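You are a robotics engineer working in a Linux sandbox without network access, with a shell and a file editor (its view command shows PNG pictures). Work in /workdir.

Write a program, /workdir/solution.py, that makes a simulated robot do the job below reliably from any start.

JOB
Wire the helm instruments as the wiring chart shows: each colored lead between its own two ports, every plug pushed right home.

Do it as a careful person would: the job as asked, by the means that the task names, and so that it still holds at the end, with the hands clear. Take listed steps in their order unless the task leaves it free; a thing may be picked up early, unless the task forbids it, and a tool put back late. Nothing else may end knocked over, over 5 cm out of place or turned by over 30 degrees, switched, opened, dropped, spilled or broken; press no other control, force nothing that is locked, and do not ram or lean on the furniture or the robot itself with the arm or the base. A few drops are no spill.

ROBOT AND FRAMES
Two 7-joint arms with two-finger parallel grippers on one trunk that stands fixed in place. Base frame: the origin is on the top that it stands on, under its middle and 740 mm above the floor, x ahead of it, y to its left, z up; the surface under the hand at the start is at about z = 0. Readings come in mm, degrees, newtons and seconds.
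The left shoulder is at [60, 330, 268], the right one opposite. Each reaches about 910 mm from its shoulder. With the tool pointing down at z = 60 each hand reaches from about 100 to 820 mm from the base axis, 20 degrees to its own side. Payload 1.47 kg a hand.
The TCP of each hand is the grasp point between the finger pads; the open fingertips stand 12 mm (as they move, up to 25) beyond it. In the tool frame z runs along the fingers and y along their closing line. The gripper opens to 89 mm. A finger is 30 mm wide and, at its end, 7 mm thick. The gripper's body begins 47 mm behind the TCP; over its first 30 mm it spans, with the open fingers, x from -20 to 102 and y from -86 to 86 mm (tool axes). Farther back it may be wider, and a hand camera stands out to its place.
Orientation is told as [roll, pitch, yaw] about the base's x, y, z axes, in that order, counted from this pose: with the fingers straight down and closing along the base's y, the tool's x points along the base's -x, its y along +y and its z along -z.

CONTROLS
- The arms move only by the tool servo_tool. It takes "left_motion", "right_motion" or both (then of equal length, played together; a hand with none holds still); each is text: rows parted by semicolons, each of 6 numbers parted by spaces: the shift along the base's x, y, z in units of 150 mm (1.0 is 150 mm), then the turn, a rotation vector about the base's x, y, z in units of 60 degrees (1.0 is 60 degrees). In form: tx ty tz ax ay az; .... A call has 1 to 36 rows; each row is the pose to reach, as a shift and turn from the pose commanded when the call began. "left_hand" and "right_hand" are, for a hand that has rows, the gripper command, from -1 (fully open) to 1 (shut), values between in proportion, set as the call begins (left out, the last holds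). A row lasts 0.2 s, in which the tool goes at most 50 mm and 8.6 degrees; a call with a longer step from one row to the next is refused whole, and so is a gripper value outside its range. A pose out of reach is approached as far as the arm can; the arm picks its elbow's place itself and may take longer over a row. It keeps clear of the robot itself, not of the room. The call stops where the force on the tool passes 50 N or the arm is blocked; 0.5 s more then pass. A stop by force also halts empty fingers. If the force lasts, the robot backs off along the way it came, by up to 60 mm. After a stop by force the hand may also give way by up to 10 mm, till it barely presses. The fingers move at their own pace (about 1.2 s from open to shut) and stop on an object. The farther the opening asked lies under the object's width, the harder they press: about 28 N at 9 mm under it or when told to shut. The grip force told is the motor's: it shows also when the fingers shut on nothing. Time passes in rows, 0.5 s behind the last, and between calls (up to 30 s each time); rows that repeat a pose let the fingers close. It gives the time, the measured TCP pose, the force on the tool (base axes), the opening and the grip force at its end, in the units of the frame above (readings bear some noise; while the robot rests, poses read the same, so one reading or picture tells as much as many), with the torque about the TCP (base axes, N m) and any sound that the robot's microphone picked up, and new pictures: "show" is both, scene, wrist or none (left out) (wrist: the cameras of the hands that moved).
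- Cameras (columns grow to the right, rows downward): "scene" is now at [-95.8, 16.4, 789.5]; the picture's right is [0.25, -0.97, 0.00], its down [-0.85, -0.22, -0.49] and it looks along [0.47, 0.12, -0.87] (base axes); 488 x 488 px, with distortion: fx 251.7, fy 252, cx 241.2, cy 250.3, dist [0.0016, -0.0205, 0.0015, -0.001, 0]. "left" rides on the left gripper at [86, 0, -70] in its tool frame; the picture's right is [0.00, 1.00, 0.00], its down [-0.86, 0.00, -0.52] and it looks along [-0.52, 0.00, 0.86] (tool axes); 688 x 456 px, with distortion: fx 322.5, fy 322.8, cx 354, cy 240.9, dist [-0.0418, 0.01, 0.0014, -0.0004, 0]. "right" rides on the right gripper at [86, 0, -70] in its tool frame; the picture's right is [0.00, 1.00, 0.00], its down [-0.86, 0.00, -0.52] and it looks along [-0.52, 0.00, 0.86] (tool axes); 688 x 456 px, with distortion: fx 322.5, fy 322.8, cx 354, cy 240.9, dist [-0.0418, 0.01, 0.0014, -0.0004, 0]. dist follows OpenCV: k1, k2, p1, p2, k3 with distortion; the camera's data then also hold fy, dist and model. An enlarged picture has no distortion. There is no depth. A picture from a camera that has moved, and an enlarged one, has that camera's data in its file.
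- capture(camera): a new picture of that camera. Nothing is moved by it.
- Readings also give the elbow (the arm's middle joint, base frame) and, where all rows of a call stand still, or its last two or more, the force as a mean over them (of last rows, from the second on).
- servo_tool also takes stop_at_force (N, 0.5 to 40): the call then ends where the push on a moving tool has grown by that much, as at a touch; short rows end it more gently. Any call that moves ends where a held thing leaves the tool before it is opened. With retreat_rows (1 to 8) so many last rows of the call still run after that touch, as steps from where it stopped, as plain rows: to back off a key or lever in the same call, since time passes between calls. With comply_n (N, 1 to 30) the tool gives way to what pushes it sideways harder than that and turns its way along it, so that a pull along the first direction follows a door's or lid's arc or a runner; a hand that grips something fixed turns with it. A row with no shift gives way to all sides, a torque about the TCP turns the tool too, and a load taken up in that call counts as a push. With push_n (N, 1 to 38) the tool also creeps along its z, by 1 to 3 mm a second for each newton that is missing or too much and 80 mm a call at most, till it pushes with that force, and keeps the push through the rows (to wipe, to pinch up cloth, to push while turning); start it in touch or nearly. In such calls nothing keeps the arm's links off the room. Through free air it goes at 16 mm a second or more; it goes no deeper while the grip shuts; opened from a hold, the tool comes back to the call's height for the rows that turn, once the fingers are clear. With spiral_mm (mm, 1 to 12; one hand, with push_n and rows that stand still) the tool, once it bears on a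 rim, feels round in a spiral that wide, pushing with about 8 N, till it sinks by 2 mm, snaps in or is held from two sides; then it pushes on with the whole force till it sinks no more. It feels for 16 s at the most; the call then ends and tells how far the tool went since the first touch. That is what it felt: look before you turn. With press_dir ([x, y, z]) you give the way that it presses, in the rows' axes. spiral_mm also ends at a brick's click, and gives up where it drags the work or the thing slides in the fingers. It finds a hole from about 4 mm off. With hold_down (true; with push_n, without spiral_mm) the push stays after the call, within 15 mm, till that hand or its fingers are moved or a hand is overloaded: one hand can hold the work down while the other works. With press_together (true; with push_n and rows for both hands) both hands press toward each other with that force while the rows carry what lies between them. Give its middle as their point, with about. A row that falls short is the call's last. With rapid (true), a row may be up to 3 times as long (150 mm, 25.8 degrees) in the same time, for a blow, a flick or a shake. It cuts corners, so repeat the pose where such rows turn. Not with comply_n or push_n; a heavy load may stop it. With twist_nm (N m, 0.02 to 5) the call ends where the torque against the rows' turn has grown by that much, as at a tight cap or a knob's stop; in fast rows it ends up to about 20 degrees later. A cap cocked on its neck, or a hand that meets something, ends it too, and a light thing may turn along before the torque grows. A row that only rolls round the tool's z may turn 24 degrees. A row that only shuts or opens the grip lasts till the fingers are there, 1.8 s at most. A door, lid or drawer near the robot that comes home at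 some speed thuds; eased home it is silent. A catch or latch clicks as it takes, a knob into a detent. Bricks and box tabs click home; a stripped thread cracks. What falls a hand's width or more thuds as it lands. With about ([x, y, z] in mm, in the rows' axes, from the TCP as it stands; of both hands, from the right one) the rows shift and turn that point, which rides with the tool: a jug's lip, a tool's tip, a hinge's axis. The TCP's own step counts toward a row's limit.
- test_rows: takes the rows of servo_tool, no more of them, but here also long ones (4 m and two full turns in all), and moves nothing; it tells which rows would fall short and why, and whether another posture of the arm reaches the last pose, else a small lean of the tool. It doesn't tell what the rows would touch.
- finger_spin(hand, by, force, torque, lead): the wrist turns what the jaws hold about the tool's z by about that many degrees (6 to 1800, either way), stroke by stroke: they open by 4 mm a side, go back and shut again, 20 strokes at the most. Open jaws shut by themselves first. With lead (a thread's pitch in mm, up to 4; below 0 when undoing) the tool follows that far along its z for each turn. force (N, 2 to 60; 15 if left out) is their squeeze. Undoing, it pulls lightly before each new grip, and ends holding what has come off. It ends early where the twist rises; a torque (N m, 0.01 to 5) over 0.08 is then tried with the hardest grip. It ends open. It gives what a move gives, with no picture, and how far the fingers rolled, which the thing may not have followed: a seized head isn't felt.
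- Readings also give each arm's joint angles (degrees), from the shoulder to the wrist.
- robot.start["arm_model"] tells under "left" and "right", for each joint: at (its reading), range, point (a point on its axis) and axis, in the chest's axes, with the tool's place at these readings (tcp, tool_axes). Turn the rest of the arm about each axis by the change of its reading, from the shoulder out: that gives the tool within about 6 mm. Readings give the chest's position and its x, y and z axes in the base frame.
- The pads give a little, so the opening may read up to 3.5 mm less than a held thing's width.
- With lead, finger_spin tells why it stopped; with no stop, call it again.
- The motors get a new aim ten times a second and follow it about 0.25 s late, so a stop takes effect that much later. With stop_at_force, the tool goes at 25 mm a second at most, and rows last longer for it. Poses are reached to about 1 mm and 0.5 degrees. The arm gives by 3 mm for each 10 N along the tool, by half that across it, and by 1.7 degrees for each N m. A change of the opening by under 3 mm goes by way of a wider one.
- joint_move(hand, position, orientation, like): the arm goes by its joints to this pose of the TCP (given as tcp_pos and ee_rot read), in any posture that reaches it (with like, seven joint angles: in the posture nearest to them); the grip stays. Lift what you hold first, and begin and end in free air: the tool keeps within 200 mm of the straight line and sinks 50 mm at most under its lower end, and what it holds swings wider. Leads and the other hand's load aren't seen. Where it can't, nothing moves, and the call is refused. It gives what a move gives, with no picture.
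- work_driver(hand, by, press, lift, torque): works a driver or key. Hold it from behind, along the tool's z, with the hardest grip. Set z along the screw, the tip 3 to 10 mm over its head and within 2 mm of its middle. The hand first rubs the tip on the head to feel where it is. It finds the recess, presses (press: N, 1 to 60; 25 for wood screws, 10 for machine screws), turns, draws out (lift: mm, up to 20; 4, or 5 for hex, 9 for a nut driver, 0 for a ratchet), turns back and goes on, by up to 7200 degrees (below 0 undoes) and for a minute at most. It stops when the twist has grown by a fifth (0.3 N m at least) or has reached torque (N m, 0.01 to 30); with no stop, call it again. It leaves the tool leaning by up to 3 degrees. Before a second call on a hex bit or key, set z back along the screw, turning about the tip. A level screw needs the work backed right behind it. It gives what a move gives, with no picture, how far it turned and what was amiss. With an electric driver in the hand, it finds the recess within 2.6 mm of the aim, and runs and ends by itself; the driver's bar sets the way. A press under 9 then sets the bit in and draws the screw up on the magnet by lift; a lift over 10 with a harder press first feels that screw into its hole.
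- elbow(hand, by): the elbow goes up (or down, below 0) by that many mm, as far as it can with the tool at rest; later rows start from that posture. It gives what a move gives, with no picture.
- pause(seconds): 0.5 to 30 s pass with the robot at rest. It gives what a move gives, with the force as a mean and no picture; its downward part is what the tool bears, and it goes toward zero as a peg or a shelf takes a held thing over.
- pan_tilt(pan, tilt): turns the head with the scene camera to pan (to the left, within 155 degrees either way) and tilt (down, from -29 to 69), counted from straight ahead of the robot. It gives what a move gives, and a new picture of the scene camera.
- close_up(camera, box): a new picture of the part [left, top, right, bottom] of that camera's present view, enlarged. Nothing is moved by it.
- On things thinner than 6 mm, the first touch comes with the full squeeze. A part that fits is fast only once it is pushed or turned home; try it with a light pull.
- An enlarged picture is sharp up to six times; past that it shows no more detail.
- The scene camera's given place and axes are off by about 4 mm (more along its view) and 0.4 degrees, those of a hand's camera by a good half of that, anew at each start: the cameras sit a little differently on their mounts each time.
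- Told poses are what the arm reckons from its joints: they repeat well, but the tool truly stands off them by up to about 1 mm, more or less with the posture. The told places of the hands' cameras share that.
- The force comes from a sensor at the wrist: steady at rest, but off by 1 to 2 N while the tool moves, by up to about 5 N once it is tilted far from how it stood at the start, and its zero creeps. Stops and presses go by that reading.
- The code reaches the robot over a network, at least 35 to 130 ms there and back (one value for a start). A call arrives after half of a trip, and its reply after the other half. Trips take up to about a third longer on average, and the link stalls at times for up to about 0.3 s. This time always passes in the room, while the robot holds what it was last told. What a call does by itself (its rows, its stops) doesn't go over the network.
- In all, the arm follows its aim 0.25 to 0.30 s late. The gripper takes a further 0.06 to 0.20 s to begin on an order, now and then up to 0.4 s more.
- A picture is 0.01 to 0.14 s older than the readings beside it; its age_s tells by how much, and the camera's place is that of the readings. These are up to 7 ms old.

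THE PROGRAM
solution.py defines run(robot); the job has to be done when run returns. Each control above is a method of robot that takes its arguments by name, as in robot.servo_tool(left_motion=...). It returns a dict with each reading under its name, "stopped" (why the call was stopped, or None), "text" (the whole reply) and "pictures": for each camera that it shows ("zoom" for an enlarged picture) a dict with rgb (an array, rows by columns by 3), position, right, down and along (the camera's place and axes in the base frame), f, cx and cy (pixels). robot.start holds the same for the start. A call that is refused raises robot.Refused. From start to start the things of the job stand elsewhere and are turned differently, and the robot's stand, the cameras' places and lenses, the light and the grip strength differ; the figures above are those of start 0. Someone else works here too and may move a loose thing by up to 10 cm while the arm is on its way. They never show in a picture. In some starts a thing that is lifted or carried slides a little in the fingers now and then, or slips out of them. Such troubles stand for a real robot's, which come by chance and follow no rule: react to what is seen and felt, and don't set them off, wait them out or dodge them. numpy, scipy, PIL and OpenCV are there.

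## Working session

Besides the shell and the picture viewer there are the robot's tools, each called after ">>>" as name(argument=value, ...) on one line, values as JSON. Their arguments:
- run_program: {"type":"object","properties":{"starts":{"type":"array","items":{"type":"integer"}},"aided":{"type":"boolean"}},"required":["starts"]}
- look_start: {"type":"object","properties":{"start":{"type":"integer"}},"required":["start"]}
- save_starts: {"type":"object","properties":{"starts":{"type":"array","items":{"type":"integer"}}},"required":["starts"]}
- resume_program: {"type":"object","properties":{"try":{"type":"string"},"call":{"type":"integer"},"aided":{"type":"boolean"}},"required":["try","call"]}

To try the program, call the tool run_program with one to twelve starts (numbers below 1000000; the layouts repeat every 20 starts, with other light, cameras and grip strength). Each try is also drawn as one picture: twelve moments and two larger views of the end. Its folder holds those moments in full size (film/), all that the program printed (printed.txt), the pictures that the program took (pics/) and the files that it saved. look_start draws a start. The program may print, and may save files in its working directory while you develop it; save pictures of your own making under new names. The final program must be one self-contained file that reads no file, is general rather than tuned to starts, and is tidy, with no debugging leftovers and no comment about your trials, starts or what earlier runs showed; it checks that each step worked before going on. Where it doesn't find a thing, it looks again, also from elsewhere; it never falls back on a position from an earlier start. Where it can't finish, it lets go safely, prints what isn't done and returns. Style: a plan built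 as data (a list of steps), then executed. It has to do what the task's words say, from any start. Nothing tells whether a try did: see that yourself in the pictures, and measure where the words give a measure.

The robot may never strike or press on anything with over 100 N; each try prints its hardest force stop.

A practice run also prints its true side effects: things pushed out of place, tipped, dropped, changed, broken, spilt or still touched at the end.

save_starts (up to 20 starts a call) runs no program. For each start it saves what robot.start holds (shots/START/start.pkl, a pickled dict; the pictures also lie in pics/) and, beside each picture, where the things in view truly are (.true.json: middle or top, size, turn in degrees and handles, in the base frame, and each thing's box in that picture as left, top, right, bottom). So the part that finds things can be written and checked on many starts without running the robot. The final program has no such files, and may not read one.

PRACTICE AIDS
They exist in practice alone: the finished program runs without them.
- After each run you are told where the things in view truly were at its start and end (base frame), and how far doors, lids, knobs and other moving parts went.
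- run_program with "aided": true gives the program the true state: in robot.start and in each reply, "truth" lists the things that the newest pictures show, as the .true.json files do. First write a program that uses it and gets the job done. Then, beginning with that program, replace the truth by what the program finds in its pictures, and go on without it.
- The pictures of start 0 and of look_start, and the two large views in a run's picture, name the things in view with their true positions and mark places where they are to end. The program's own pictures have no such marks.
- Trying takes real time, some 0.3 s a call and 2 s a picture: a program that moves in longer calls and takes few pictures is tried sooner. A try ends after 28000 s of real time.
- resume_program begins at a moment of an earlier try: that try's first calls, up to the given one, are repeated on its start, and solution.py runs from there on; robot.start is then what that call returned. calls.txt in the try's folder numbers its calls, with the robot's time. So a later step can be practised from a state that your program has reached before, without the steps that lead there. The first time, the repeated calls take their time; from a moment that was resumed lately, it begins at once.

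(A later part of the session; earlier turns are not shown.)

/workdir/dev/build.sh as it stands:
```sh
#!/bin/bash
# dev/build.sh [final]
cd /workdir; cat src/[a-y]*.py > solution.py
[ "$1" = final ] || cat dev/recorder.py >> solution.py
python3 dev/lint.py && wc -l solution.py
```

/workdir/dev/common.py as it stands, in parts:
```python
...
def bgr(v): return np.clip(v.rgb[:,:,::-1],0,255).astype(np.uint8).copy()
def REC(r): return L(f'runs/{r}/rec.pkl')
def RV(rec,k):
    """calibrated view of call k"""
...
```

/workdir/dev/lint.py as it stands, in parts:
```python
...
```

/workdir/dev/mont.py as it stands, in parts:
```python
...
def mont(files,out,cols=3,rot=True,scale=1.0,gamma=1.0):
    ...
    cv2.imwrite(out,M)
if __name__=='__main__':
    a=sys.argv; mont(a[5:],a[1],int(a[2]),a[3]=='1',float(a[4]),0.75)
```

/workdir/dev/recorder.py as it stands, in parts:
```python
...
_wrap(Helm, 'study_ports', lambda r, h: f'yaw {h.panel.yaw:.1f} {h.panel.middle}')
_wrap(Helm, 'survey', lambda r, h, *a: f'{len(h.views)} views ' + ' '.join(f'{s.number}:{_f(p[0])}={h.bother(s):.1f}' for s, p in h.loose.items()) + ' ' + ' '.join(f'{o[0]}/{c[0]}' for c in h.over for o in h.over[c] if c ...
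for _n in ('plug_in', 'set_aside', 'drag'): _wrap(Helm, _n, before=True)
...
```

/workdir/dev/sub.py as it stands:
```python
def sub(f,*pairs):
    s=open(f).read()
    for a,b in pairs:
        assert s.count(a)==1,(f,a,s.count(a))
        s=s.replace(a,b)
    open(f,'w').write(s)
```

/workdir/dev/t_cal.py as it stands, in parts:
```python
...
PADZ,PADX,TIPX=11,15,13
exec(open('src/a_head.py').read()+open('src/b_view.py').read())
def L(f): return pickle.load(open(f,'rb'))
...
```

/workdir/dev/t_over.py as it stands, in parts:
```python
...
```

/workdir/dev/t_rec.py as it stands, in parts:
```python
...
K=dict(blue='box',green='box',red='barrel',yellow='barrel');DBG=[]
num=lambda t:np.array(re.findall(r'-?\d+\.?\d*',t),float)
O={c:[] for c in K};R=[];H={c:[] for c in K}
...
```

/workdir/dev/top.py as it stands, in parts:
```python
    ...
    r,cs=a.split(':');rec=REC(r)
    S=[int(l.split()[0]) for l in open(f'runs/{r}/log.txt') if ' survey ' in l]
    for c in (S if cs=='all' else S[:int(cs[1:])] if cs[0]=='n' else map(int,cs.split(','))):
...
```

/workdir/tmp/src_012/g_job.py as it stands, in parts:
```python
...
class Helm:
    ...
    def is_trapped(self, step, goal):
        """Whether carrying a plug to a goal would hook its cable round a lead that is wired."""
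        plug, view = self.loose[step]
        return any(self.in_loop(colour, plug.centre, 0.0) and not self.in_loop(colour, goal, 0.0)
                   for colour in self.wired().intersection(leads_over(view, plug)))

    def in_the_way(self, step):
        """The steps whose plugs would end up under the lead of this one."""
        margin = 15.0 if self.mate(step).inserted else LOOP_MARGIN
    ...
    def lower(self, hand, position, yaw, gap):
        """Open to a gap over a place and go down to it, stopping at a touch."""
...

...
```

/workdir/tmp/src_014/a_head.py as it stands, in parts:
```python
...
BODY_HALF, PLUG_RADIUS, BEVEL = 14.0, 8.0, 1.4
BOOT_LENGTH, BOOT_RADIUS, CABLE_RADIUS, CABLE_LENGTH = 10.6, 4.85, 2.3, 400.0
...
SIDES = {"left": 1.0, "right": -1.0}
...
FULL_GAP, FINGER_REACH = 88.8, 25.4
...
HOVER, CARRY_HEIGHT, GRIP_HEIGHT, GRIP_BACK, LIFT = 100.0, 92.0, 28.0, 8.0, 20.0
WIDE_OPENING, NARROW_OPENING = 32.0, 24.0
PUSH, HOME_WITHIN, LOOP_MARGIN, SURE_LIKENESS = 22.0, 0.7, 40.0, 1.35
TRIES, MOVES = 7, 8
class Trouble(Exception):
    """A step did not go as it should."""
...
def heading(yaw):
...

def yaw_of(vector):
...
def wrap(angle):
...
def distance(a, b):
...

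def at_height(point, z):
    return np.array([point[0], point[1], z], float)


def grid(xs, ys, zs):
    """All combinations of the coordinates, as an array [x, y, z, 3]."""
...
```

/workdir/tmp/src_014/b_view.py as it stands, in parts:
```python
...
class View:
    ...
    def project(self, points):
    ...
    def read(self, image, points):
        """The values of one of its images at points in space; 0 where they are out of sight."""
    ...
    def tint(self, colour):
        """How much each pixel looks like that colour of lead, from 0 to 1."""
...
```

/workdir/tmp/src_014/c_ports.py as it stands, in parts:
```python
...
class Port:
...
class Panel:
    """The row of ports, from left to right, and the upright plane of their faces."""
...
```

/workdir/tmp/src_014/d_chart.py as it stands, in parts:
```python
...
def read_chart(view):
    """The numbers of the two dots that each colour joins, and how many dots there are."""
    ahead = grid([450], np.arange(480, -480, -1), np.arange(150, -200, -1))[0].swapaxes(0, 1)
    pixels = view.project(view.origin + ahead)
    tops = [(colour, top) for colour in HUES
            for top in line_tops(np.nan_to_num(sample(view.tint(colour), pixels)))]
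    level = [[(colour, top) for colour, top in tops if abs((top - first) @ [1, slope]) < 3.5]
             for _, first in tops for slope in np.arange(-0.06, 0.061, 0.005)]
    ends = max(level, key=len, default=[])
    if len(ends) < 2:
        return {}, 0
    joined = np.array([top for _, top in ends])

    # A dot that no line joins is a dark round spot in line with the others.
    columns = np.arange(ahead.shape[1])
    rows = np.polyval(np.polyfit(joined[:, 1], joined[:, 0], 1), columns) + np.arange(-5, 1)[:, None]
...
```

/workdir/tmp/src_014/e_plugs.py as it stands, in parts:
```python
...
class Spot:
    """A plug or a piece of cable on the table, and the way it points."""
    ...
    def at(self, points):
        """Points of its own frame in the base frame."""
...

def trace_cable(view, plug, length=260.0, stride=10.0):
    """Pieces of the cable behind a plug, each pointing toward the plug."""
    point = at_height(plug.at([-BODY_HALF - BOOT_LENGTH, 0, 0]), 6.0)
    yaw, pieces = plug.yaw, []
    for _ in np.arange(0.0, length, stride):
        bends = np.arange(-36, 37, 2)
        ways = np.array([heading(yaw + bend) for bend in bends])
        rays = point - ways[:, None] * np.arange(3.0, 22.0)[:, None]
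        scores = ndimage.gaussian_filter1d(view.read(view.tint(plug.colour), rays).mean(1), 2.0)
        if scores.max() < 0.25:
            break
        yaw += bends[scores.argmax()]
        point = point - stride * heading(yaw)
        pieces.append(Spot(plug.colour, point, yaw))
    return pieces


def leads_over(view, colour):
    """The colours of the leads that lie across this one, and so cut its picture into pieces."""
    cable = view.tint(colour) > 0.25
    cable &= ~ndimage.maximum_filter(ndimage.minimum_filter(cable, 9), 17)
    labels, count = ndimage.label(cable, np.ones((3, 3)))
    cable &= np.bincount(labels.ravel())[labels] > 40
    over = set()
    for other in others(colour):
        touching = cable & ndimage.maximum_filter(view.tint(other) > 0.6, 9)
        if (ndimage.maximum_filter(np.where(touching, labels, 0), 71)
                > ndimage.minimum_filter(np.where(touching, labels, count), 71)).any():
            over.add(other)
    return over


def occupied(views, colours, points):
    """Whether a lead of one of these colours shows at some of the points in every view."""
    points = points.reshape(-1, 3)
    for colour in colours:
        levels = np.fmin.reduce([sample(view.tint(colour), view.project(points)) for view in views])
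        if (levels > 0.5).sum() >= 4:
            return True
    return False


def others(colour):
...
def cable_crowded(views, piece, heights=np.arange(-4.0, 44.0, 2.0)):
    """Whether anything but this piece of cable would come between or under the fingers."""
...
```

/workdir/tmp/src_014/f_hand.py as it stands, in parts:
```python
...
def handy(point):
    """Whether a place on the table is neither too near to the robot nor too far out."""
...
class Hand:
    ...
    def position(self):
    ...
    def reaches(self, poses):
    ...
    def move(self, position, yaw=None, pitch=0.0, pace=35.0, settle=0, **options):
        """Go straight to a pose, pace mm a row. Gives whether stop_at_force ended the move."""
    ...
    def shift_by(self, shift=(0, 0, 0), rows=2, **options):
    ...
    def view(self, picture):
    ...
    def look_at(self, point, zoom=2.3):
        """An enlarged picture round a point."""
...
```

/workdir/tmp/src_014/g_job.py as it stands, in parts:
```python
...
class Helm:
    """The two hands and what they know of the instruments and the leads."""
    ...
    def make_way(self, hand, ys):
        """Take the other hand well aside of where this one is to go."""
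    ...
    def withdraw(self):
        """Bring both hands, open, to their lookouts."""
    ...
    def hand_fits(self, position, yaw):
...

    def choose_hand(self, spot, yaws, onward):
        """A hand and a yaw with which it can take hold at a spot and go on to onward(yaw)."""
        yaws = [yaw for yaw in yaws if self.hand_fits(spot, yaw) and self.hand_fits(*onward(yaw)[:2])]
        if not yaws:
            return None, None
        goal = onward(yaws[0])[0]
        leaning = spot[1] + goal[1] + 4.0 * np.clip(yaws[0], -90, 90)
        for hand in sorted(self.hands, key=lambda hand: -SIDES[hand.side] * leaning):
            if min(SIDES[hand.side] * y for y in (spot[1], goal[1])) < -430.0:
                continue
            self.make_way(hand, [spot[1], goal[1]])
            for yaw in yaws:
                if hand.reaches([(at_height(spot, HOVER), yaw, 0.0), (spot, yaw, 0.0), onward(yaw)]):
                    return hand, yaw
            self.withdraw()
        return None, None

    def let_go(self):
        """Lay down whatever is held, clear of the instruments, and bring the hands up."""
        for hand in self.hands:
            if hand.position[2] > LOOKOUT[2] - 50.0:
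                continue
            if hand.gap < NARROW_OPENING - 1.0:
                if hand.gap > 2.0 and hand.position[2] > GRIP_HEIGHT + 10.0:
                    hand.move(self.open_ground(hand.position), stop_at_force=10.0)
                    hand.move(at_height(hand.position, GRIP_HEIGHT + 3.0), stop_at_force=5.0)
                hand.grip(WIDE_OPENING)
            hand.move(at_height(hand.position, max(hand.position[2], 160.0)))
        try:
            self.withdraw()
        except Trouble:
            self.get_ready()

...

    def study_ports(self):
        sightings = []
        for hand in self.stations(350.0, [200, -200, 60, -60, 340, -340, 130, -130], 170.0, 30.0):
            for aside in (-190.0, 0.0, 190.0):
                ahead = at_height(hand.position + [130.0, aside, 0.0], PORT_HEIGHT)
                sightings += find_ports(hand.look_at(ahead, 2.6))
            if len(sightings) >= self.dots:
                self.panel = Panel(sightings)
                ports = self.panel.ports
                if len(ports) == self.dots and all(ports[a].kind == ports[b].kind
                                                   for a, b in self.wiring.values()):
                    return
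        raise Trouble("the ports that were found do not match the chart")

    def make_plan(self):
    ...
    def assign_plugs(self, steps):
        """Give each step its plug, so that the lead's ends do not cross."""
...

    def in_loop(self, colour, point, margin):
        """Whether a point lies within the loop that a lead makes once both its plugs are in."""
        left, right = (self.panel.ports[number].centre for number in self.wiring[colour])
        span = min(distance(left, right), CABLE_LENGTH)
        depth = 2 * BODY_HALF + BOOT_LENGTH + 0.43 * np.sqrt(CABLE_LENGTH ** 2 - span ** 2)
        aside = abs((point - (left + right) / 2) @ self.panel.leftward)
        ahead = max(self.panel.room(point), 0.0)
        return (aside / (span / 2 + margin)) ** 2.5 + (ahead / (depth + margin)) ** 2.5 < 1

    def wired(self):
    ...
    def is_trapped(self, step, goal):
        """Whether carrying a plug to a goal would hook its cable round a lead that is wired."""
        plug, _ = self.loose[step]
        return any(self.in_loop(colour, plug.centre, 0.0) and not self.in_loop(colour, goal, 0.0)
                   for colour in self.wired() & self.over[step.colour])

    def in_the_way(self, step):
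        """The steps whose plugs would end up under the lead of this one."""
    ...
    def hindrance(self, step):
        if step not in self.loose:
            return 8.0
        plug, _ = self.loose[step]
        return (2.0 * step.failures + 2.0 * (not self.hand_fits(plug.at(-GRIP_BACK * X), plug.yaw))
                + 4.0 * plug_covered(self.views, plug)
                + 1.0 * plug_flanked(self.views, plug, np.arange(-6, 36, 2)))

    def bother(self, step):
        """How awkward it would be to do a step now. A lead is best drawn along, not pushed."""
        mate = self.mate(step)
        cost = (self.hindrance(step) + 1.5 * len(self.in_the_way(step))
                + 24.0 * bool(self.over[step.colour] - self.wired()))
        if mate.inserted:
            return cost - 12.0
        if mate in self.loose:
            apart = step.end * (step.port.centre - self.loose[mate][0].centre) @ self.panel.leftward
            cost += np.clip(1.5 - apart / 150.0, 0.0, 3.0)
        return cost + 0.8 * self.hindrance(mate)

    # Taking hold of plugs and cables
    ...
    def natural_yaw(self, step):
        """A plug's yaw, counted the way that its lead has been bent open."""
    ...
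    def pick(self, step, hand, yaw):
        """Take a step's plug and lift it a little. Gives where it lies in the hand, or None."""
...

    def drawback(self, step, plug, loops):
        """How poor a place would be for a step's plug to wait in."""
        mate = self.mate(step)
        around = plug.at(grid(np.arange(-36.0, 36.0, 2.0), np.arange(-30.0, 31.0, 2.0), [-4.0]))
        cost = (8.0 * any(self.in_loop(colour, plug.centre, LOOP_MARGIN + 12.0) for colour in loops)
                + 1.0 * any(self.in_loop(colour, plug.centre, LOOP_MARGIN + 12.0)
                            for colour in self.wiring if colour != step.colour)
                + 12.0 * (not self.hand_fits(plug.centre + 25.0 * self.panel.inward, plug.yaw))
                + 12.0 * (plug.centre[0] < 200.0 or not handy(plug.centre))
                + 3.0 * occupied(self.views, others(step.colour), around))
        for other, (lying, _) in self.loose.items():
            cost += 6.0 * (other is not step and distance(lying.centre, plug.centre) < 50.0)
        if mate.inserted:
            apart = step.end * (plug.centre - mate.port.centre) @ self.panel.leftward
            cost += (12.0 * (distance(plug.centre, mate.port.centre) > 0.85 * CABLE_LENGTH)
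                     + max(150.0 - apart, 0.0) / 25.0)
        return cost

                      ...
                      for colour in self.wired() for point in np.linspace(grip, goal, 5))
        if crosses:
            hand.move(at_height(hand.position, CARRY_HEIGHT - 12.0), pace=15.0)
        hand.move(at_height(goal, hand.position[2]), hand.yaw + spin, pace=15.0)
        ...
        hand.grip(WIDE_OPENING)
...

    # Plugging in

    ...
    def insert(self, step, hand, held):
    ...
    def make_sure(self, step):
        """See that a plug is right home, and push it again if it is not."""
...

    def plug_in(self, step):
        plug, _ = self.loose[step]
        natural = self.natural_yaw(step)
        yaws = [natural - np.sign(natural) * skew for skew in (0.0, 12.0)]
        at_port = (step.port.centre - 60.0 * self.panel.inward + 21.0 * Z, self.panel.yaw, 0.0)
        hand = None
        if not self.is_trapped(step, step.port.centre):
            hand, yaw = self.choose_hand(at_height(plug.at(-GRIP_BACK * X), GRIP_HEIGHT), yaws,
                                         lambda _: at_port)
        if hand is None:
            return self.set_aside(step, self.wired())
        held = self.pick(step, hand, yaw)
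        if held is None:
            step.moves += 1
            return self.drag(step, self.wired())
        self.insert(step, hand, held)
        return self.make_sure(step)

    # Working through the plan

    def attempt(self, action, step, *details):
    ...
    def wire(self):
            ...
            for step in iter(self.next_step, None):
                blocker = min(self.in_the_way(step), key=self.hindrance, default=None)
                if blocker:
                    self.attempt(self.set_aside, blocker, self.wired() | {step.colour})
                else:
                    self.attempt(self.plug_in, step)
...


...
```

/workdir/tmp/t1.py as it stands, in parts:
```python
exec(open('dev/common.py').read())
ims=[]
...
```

View /workdir/tmp/m.png

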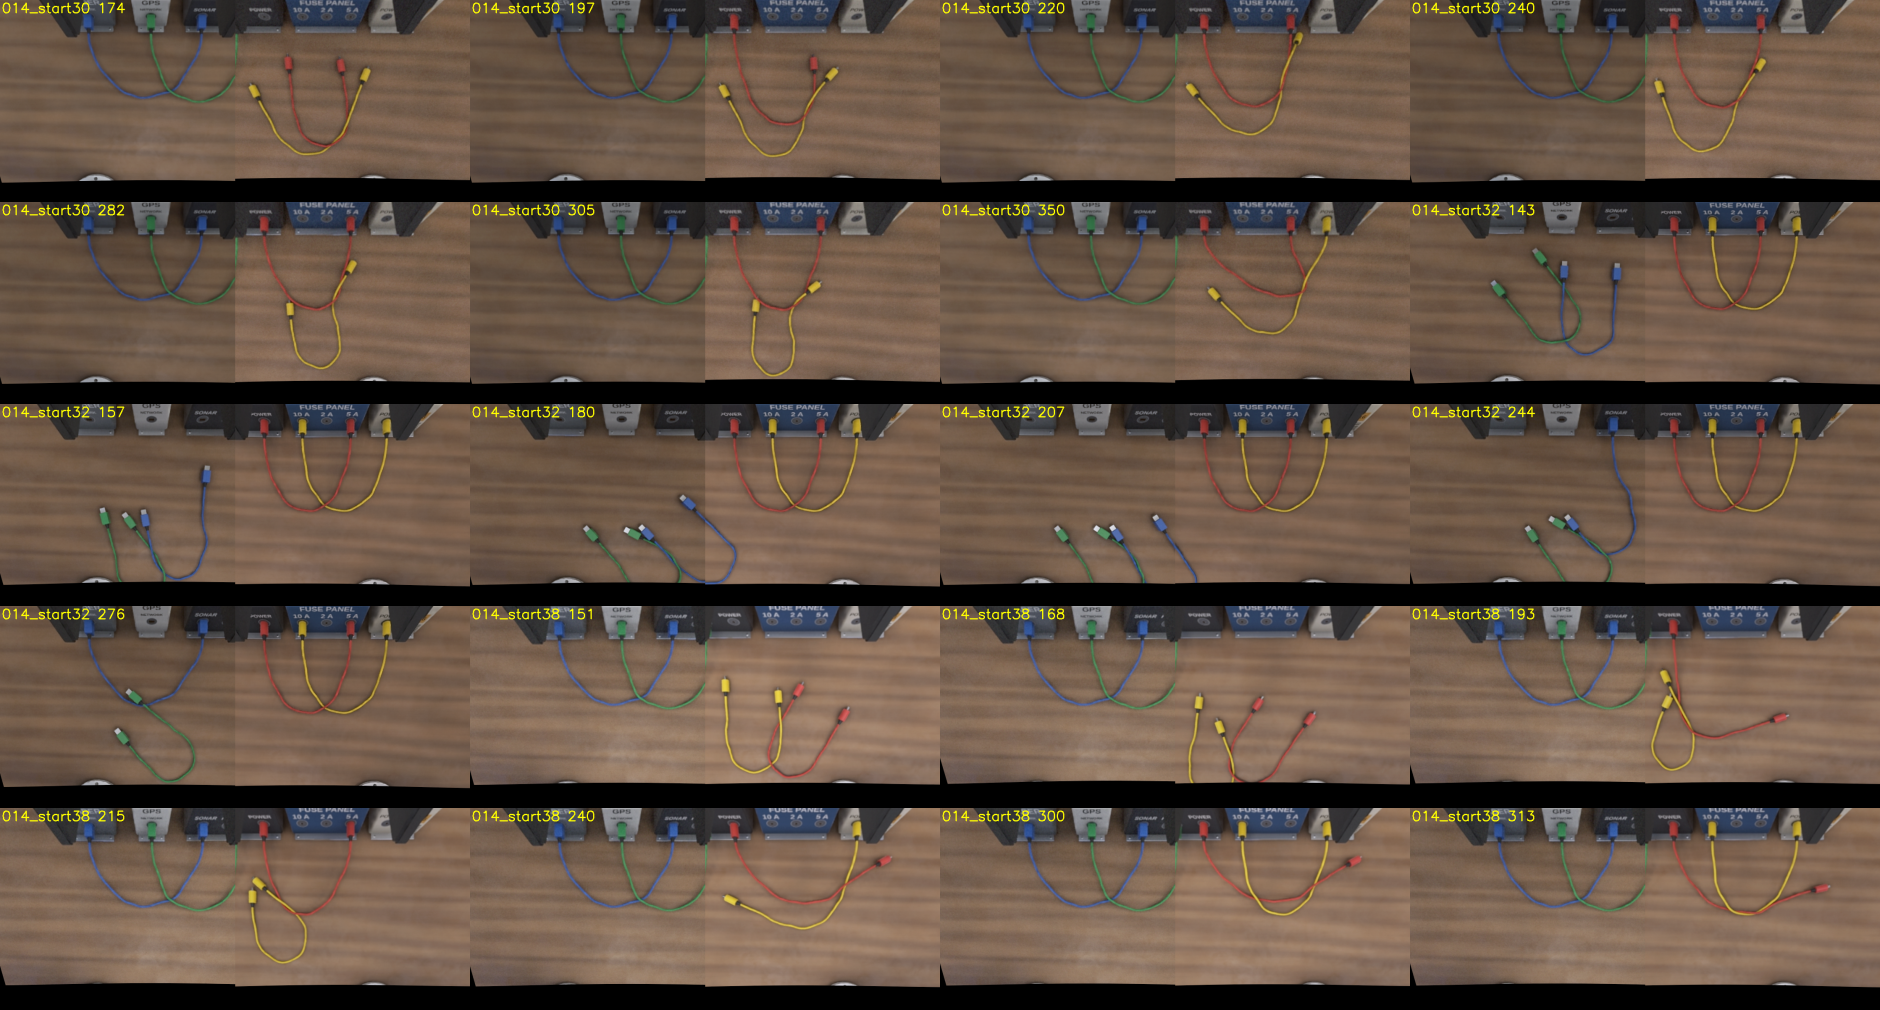

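```bash
cd /workdir && python3 - <<'E'
exec(open('dev/sub.py').read())
s=open('src/g_job.py').read()
a=s.index('    def drawback');b=s.index('    # Plugging in')
s=s[:a]+'''    # Making room

    def drawback(self, step, place, loops):
        """How poor a place would be for a step's plug to wait in, out of these leads' loops."""
        mate = self.mate(step)
        around = place.at(grid(np.arange(-36, 36, 2), np.arange(-30, 31, 2), [-4]))
        within = {colour for colour in self.wiring
                  if colour != step.colour and self.in_loop(colour, place.centre, LOOP_MARGIN + 12.0)}
        cost = (8.0 * bool(within & loops) + 1.0 * bool(within)
                + 12.0 * (not self.hand_fits(place.centre + 25.0 * self.panel.inward, place.yaw))
                + 12.0 * (place.centre[0] < 200.0 or not handy(place.centre))
                + 3.0 * occupied(self.views, others(step.colour), around))
        for other, (plug, _) in self.loose.items():
            cost += 6.0 * (other is not step and distance(plug.centre, place.centre) < 50.0)
        if mate.inserted:
            apart = step.end * (place.centre - mate.port.centre) @ self.panel.leftward
            cost += (12.0 * (distance(place.centre, mate.port.centre) > 0.85 * CABLE_LENGTH)
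                     + max(150.0 - apart, 0.0) / 25.0)
        return cost

    def waiting_place(self, step, loops):
        """The best place to lay a step's plug, pointing at the instruments; None if all are poor."""
        plug, _ = self.loose[step]
        yaw = np.clip(self.natural_yaw(step), -20.0, 20.0)
        choices = []
        for length, off in product(range(20, 301, 10), range(-105, 106, 15)):
            place = Spot(step.colour, plug.centre - length * heading(off), yaw)
            way = np.linspace(plug.centre, place.at(-BODY_HALF * X), 2 * length) - 4.0 * Z
            cost = self.drawback(step, place, loops)
            if cost < 8.0 and not occupied(self.views, self.over[step.colour], way):
                choices.append((cost + length / 60.0 + abs(off) / 40.0, place))
        return min(choices, key=first, default=(None, None))[1]

    def pulls(self, step, loops):
        """The ways to pull a step's plug out by its cable, as (cost, piece of cable, shift)."""
        (plug, view), mate = self.loose[step], self.mate(step)
        for along, piece in trace_cable(view, plug)[2::2]:
            hold = (along / 60.0 + 12.0 * (not handy(piece.centre))
                    + 10.0 * cable_crowded(self.views, piece))
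            for length, off in product(range(50, 201, 30), (0, -25, 25, -50, 50, -80, 80)):
                shift = length * heading(yaw_of(piece.centre - plug.centre) + off)
                goal = piece.centre + shift
                way = yaw_of(plug.centre - goal)
                if distance(goal, plug.centre) < along + 35.0:
                    continue
                crosses = any(self.in_loop(colour, piece.centre + part * shift, 15.0)
                              != self.in_loop(colour, piece.centre, 0.0)
                              for colour in self.wired() for part in (0.5, 1.0))
                taut = mate.inserted and distance(goal, mate.port.centre) > CABLE_LENGTH - along
                cost = self.drawback(step, Spot(step.colour, goal + along * heading(way), way), loops)
                if handy(goal):
                    yield (hold + cost + length / 100.0 + abs(off) / 40.0 + 8.0 * crosses + 12.0 * taut,
                           piece, shift)

    def choose_pull(self, step, loops):
        """A piece of cable, where to pull it, and the hand and yaw that can do so."""
        for _, piece, shift in sorted(self.pulls(step, loops), key=first)[:24:3]:
            grip = at_height(piece.centre, FINGER_REACH)
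            yaws = sorted([wrap(piece.yaw), wrap(piece.yaw + 180.0)], key=abs)
            hand, yaw = self.choose_hand(grip, grip + shift, [(yaw, yaw) for yaw in yaws])
            if hand:
                return piece, shift, hand, yaw
        raise Trouble("neither the plug nor its cable can be reached")

    def drag(self, step, loops):
        """Pull a plug that cannot be taken where it lies into the open, by its cable."""
        step.moves += 1
        self.let_go()
        piece, shift, hand, yaw = self.choose_pull(step, loops)
        hand.move(at_height(piece.centre, HOVER), yaw, settle=1)
        centre = refind_cable(hand.look_at(piece.centre), piece)
        if centre is None:
            raise Trouble("the cable was no longer where it had been seen")
        if hand.lower(at_height(centre, FINGER_REACH + 0.8), yaw, NARROW_OPENING):
            hand.shift_by(1.5 * Z)
        hand.grip(0.0)
        if not 1.0 < hand.gap < 5.0 * CABLE_RADIUS:
            raise Trouble("the fingers did not get the cable")
        hand.shift_by(6.0 * Z)
        hand.move(hand.position + shift, pace=10.0, stop_at_force=5.0)
        hand.grip(NARROW_OPENING)
        self.let_go()

    def set_aside(self, step, loops):
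        """Lay a step's plug down out of the loops of these leads, or else pull it out of them."""
        plug, _ = self.loose[step]
        place = self.waiting_place(step, loops)
        if place is None or self.is_trapped(step, place.centre):
            return self.drag(step, loops)
        natural = self.natural_yaw(step)
        grip, goal = (at_height(spot.at(-GRIP_BACK * X), GRIP_HEIGHT) for spot in (plug, place))
        skews = np.copysign([0.0, 12.0, 180.0], -natural)
        hand, yaw = self.choose_hand(grip, goal, [(natural + skew, place.yaw + skew) for skew in skews])
        if hand is None or self.pick(step, hand, yaw) is None:
            return self.drag(step, loops)
        step.moves += 1
        if any(self.in_loop(colour, point, 20.0)
               for colour in self.wired() for point in np.linspace(grip, goal, 5)):
            hand.move(at_height(hand.position, CARRY_HEIGHT - 12.0), pace=15.0)
        hand.move(at_height(goal, hand.position[2]), hand.yaw + place.yaw - natural, pace=15.0)
        hand.move(goal + 2.5 * Z, pace=5.0, stop_at_force=4.0)
        hand.grip(WIDE_OPENING)
        return self.let_go()

'''+s[b:]
a=s.index('    def choose_hand');b=s.index('    def let_go')
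s=s[:a]+'''    def choose_hand(self, grip, goal, yaws):
        """A hand that can carry from a grip to a goal with one of these pairs of yaws, and its yaw."""
        yaws = [(a, b) for a, b in yaws if self.hand_fits(grip, a) and self.hand_fits(goal, b)]
        if not yaws:
            return None, None
        leaning = grip[1] + goal[1] + 4.0 * np.clip(yaws[0][0], -90, 90)
        for hand in sorted(self.hands, key=lambda hand: -SIDES[hand.side] * leaning):
            if min(SIDES[hand.side] * y for y in (grip[1], goal[1])) < -430.0:
                continue
            self.make_way(hand, [grip[1], goal[1]])
            for a, b in yaws:
                if hand.reaches([(at_height(grip, HOVER), a, 0.0), (grip, a, 0.0), (goal, b, 0.0)]):
                    return hand, a
            self.withdraw()
        return None, None

'''+s[b:]
a=s.index('    def plug_in');b=s.index('    # Working through')
s=s[:a]+'''    def plug_in(self, step):
        plug, _ = self.loose[step]
        if self.is_trapped(step, step.port.centre):
            return self.drag(step, self.wired())
        natural = self.natural_yaw(step)
        hand, yaw = self.choose_hand(
            at_height(plug.at(-GRIP_BACK * X), GRIP_HEIGHT),
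            step.port.centre - 60.0 * self.panel.inward + 21.0 * Z,
            [(natural + skew, self.panel.yaw) for skew in np.copysign([0.0, 12.0], -natural)])
        if hand is None:
            return self.set_aside(step, self.wired())
        held = self.pick(step, hand, yaw)
        if held is None:
            return self.drag(step, self.wired())
        self.insert(step, hand, held)
        return self.make_sure(step)

'''+s[b:]
open('src/g_job.py','w').write(s)
sub('src/g_job.py',
('''        return any(self.in_loop(colour, plug.centre, 0.0) and not self.in_loop(colour, goal, 0.0)
''','''        return any(self.in_loop(colour, plug.centre, 30.0)
                   and not (self.in_loop(colour, plug.centre, 0.0) and self.in_loop(colour, goal, 0.0))
'''),
('''                blocker = min(self.in_the_way(step), key=self.hindrance, default=None)
                if blocker:
                    self.attempt(self.set_aside, blocker, self.wired() | {step.colour})
''','''                loops = self.wired() | {step.colour}
                blocker = next((other for other in sorted(self.in_the_way(step), key=self.hindrance)
                                if self.waiting_place(other, loops)), None)
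                if blocker:
                    self.attempt(self.set_aside, blocker, loops)
'''))
sub('src/a_head.py',('def at_height','def first(choice):\n    return choice[0]\n\n\ndef at_height'))
sub('src/d_chart.py',('(top - first)','(top - anchor)'),('for _, first in','for _, anchor in'))
s=open('src/e_plugs.py').read()
a=s.index('def trace_cable');b=s.index('def leads_over')
s=s[:a]+'''def trace_cable(view, plug, length=260.0, stride=10.0):
    """The visible pieces of the cable behind a plug, each with its distance along the lead."""
    start = BODY_HALF + BOOT_LENGTH
    point, yaw = at_height(plug.at(-start * X), 6.0), plug.yaw
    own = view.tint(plug.colour)
    track = np.max([own, *(0.35 * view.tint(colour) for colour in others(plug.colour))], axis=0)
    bends, pieces = np.arange(-36, 37, 2), []
    for along in np.arange(start + stride, start + length, stride):
        ways = np.array([heading(yaw + bend) for bend in bends])
        rays = point - ways[:, None] * np.arange(3.0, 22.0)[:, None]
        scores = ndimage.gaussian_filter1d(view.read(track, rays).mean(1), 2.0)
        if scores.max() < 0.2:
            break
        yaw += bends[scores.argmax()]
        point = point - stride * heading(yaw)
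        if view.read(own, point[None])[0] > 0.3:
            pieces.append((along, Spot(plug.colour, point, yaw)))
    return pieces


def refind_cable(view, piece):
    """The middle of a known piece of cable in a close picture; None if it is not there."""
    asides = np.arange(-15.0, 15.1, 0.5)
    strip = view.read(view.tint(piece.colour), piece.at(grid(np.arange(-12, 13), asides, [0])))
    strip = ndimage.gaussian_filter1d(strip.mean((0, 2)), 3.0)
    return piece.at(asides[strip.argmax()] * Y) if strip.max() > 0.3 else None


'''+s[b:]
open('src/e_plugs.py','w').write(s)
E
dev/build.sh
cat > dev/t_plan.py <<'E'
# python3 dev/t_plan.py cols scale run:call,... : what the planner would do at these surveys
exec(open('dev/common.py').read())
import re
K=dict(blue='box',green='box',red='barrel',yellow='barrel');OFF=np.array([0,-135,-245,-300,-355,-415,-498,-550,-602,-680.])
def helm(r,rec,c):
    Lg=open(f'runs/{r}/log.txt').read().splitlines()
    y=float(re.findall(r'-?\d+\.?\d*',next(l for l in Lg if 'study_ports' in l))[-2])
    h=Helm.__new__(Helm);h.panel=Panel([Port(np.array([480,y+o-OFF.mean(),42.]),'box' if i<5 else 'barrel',1) for i,o in enumerate(OFF)])
    h.wiring=dict(blue=[0,2],green=[1,4],red=[5,8],yellow=[6,9]);h.make_plan()
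    l=next(l for l in Lg if ' survey ' in l and int(l.split()[0])==c);n=int(l.split()[3])
    ks=[k for k in range(c,0,-1) if rec[1][k-1][0]=='capture'][:n][::-1];h.views=[RV(rec,k) for k in ks]
    for s in h.plan:s.inserted=f' {s.number}:' not in l
    h.over={c:set.union(*(leads_over(v,c) for v in h.views[:2])) for c in K};h.assign_plugs([s for s in h.plan if not s.inserted]);return h
if __name__=='__main__':
  ims=[]
  for a in sys.argv[3:]:
    r,cs=a.split(':');rec=REC(r)
    for c in map(int,cs.split(',')):
        h=helm(r,rec,c);P=grid(np.arange(540,60,-1.),np.arange(560,-560,-1.),[8])[:,:,0];out=[]
        for v in h.views[:2]:px=v.project(P).astype(np.float32);out.append(cv2.remap(bgr(v),px[...,0],px[...,1],1))
        im=(255*(np.where((P[...,1]>0)[...,None],*out)/255.)**.75).astype(np.uint8).copy();q=lambda p:(int(560-p[1]),int(540-p[0]))
        t0=time.process_time();s=min(h.loose,key=h.bother);loops=h.wired()|{s.colour}
        b=next((o for o in sorted(h.in_the_way(s),key=h.hindrance) if h.waiting_place(o,loops)),None);t=b or s
        if b:cv2.arrowedLine(im,q(h.loose[b][0].centre),q(h.waiting_place(b,loops).centre),(255,0,255),3)
        elif not h.is_trapped(s,s.port.centre):cv2.arrowedLine(im,q(h.loose[s][0].centre),q(s.port.centre),(255,255,255),2,tipLength=.04)
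        p=min(h.pulls(t,loops if b else h.wired()),key=first,default=None)
        if p:cv2.arrowedLine(im,q(p[1].centre),q(p[1].centre+p[2]),(255,255,0),3)
        cv2.putText(im,f'{r[9:]}:{c} {s.colour}{s.number} {p and round(p[0])} {time.process_time()-t0:.1f}s '+' '.join(f'{o[0]}/{c[0]}' for c in K for o in h.over[c] if c not in h.wired()),(4,34),0,1.2,(0,255,255),3);ims.append(im)
  mont(ims,'tmp/m.png',int(sys.argv[1]),False,float(sys.argv[2]))
E
python3 dev/t_plan.py 4 0.42 014_start30:144,160,226,240 014_start32:143,157,180,207 014_start38:151,168,215 014_start26:19
```

```text
1336 solution.py
```

View /workdir/tmp/m.png

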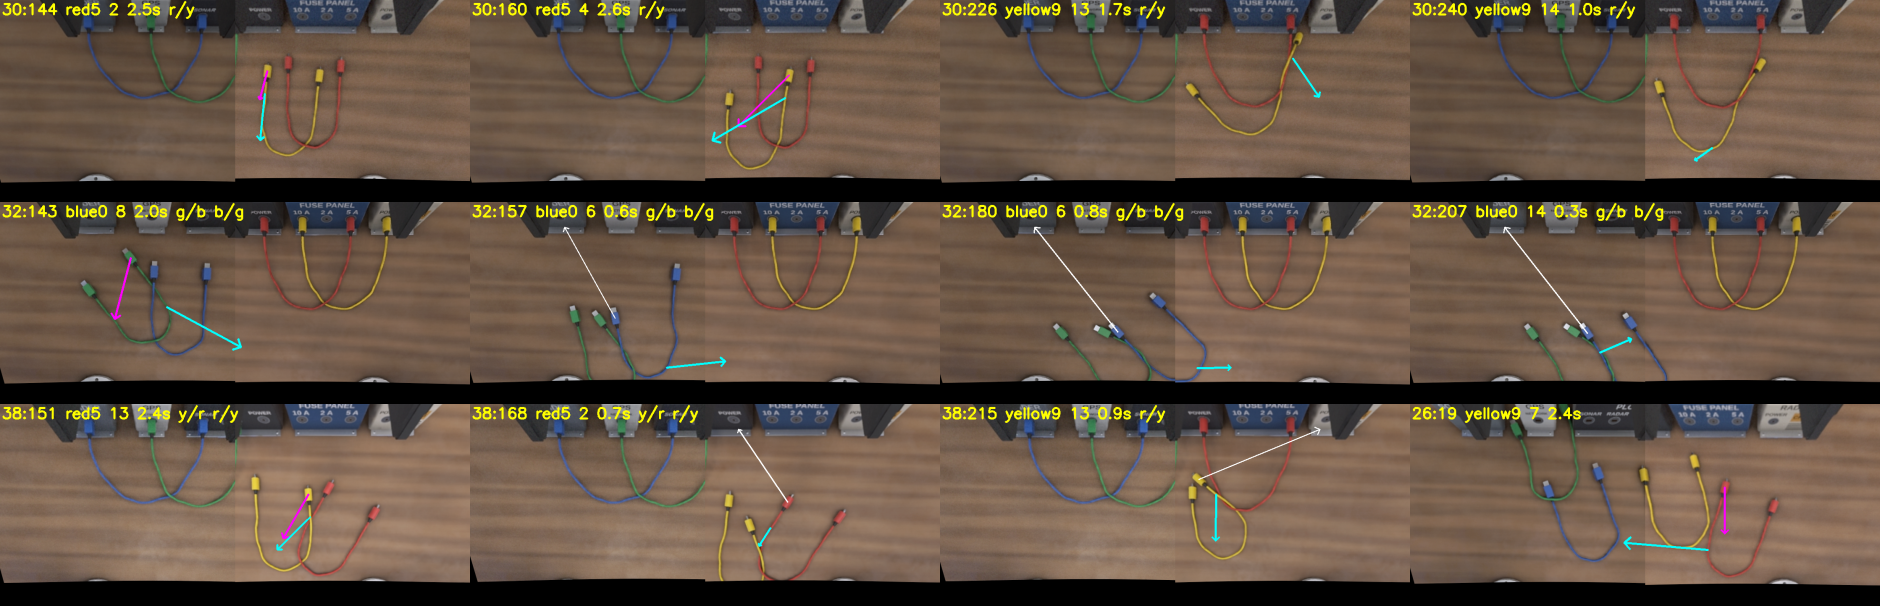

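```bash
cd /workdir && python3 - <<'E'
exec(open('dev/sub.py').read())
sub('src/g_job.py',
('''    def in_loop(self, colour, point, margin):
        """Whether a point lies within the loop that a lead makes once both its plugs are in."""
''','''    def loop_depth(self, colour, point, margin):
        """How deep a point lies in the loop that a lead makes once it is wired, from 0 to 1."""
'''),
('''        depth = 2 * BODY_HALF''','''        reach = 2 * BODY_HALF'''),
('''        return (aside / (span / 2 + margin)) ** 2.5 + (ahead / (depth + margin)) ** 2.5 < 1
''','''        level = (aside / (span / 2 + margin)) ** 2.5 + (ahead / (reach + margin)) ** 2.5
        return max(1 - level ** 0.4, 0.0)

    def in_loop(self, colour, point, margin):
        return self.loop_depth(colour, point, margin) > 0.0
'''),
('''        within = {colour for colour in self.wiring
                  if colour != step.colour and self.in_loop(colour, place.centre, LOOP_MARGIN + 12.0)}
        cost = (8.0 * bool(within & loops) + 1.0 * bool(within)
''','''        depths = {colour: self.loop_depth(colour, place.centre, LOOP_MARGIN + 12.0)
                  for colour in self.wiring if colour != step.colour}
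        deepest = max((depths[colour] for colour in loops), default=0.0)
        cost = (8.0 * (deepest > 0.0) + 12.0 * deepest + 1.0 * any(depths.values())
'''),
('''                + 3.0 * occupied(self.views, others(step.colour), around))''','''                + 3.0 * occupied([view], others(step.colour), around))'''),
('''        mate = self.mate(step)
        around =''','''        (_, view), mate = self.loose[step], self.mate(step)
        around ='''),
('''        plug, _ = self.loose[step]
        yaw = np.clip(''','''        plug, view = self.loose[step]
        yaw = np.clip('''),
('not occupied(self.views, self.over[step.colour], way)','not occupied([view], self.over[step.colour], way)'),
('''        plug, _ = self.loose[step]
        return any(self.in_loop(colour, plug.centre, 30.0)
                   and not (self.in_loop(colour, plug.centre, 0.0) and self.in_loop(colour, goal, 0.0))
                   for colour in self.wired() & self.over[step.colour])
''','''        plug, view = self.loose[step]
        end = [plug] + [piece for _, piece in trace_cable(view, plug, 120.0)]
        return any(self.in_loop(colour, part.centre, 10.0)
                   for colour in self.wired() & self.over[step.colour] for part in end
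                   if not (self.in_loop(colour, plug.centre, 0.0) and self.in_loop(colour, goal, 0.0)))
'''),
('''            cost += np.clip(1.5 - apart / 150.0, 0.0, 3.0)
''','''            cost += np.clip(1.5 - apart / 150.0, 0.0, 3.0)
            cost += 5.0 * self.is_trapped(mate, mate.port.centre)
'''),
('''                taut = mate''','''                crosses |= occupied([view], self.over[step.colour],
                                    np.linspace(piece.centre + 0.2 * shift, goal, 2 * length))
                taut = mate'''),
('''        if self.is_trapped(step, step.port.centre):
''','''        if step.moves < MOVES / 2 and self.is_trapped(step, step.port.centre):
'''),
('''        return (2.0 * step.failures + ''','''        return (2.0 * step.failures + 1.0 * max(step.moves - 1, 0)
                + '''))
E
dev/build.sh; python3 dev/t_plan.py 4 0.42 014_start30:160,226,240,305 014_start38:215,300 013_start11:122 013_start17:247
```

```text
1346 solution.py
```

View /workdir/tmp/m.png

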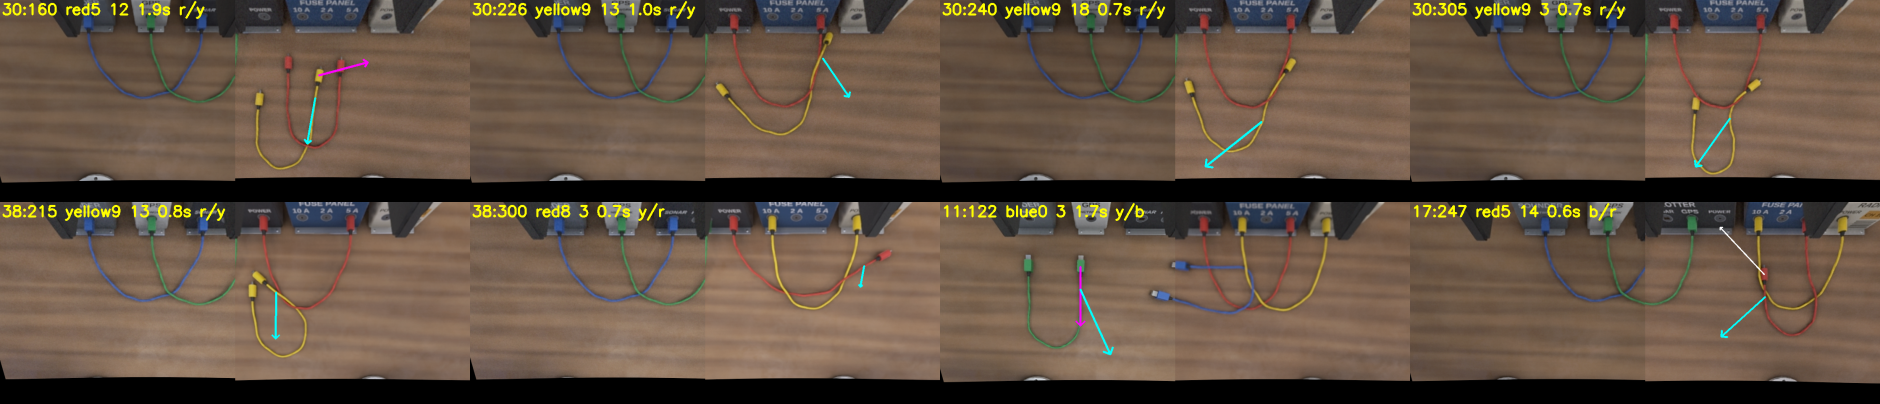

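```bash
cd /workdir && python3 - <<'E'
exec(open('dev/sub.py').read())
s=open('src/e_plugs.py').read()
a=s.index('def leads_over');b=s.index('def occupied')
s=s[:a]+'''def patches(mask):
    """Numbers for the connected parts of a mask that have the size of a piece of lead."""
    labels, _ = ndimage.label(mask, np.ones((3, 3)))
    sizes = np.bincount(labels.ravel())[labels]
    return labels * ((sizes > 40) & (sizes < 5000))


def leads_over(view, colour):
    """The colours of the leads that lie across this one, and so cut its picture into pieces."""
    lead = view.tint(colour) > 0.25
    pieces = patches(lead & ~ndimage.maximum_filter(ndimage.minimum_filter(lead, 9), 17))
    over = set()
    for other in others(colour):
        solid = (view.tint(other) > 0.6) & (patches(view.tint(other) > 0.25) > 0)
        touching = pieces * ndimage.maximum_filter(solid, 9)
        lowest = ndimage.minimum_filter(np.where(touching, touching, pieces.max()), 71)
        if (ndimage.maximum_filter(touching, 71) > lowest).any():
            over.add(other)
    return over


'''+s[b:]
open('src/e_plugs.py','w').write(s)
sub('src/g_job.py',
('''            way = np.linspace(plug.centre, place.at(-BODY_HALF * X), 2 * length) - 4.0 * Z
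''','''            way = np.linspace(plug.at(axis), place.at(axis), 2 * length)
'''),
('''        yaw = np.clip(self.natural_yaw(step), -20.0, 20.0)
''','''        yaw = np.clip(self.natural_yaw(step), -20.0, 20.0)
        axis = grid([-BODY_HALF, 0.0, BODY_HALF], [0], [-4])
'''))
E
dev/build.sh; python3 dev/t_over.py 014
```

```text
1353 solution.py
start24 top: ['y'] y/b y/b?
start26 top: ['g']
start28 top: ['b', 'y'] y/b y/b? b/g b/g? b/y? b/y
start29 top: ['y'] y/b y/b?
start30 top: ['r'] r/y? r/y
start31 top: ['b'] b/y b/y
start32 top: ['g'] g/b g/b? b/g b/g?
start35 top: ['y'] y/b y/b
start36 top: ['y'] y/b y/b
start37 top: ['r'] r/y
start38 top: ['r', 'y'] y/r? y/r r/y? r/y
start39 top: ['b', 'y'] y/b? b/g
```

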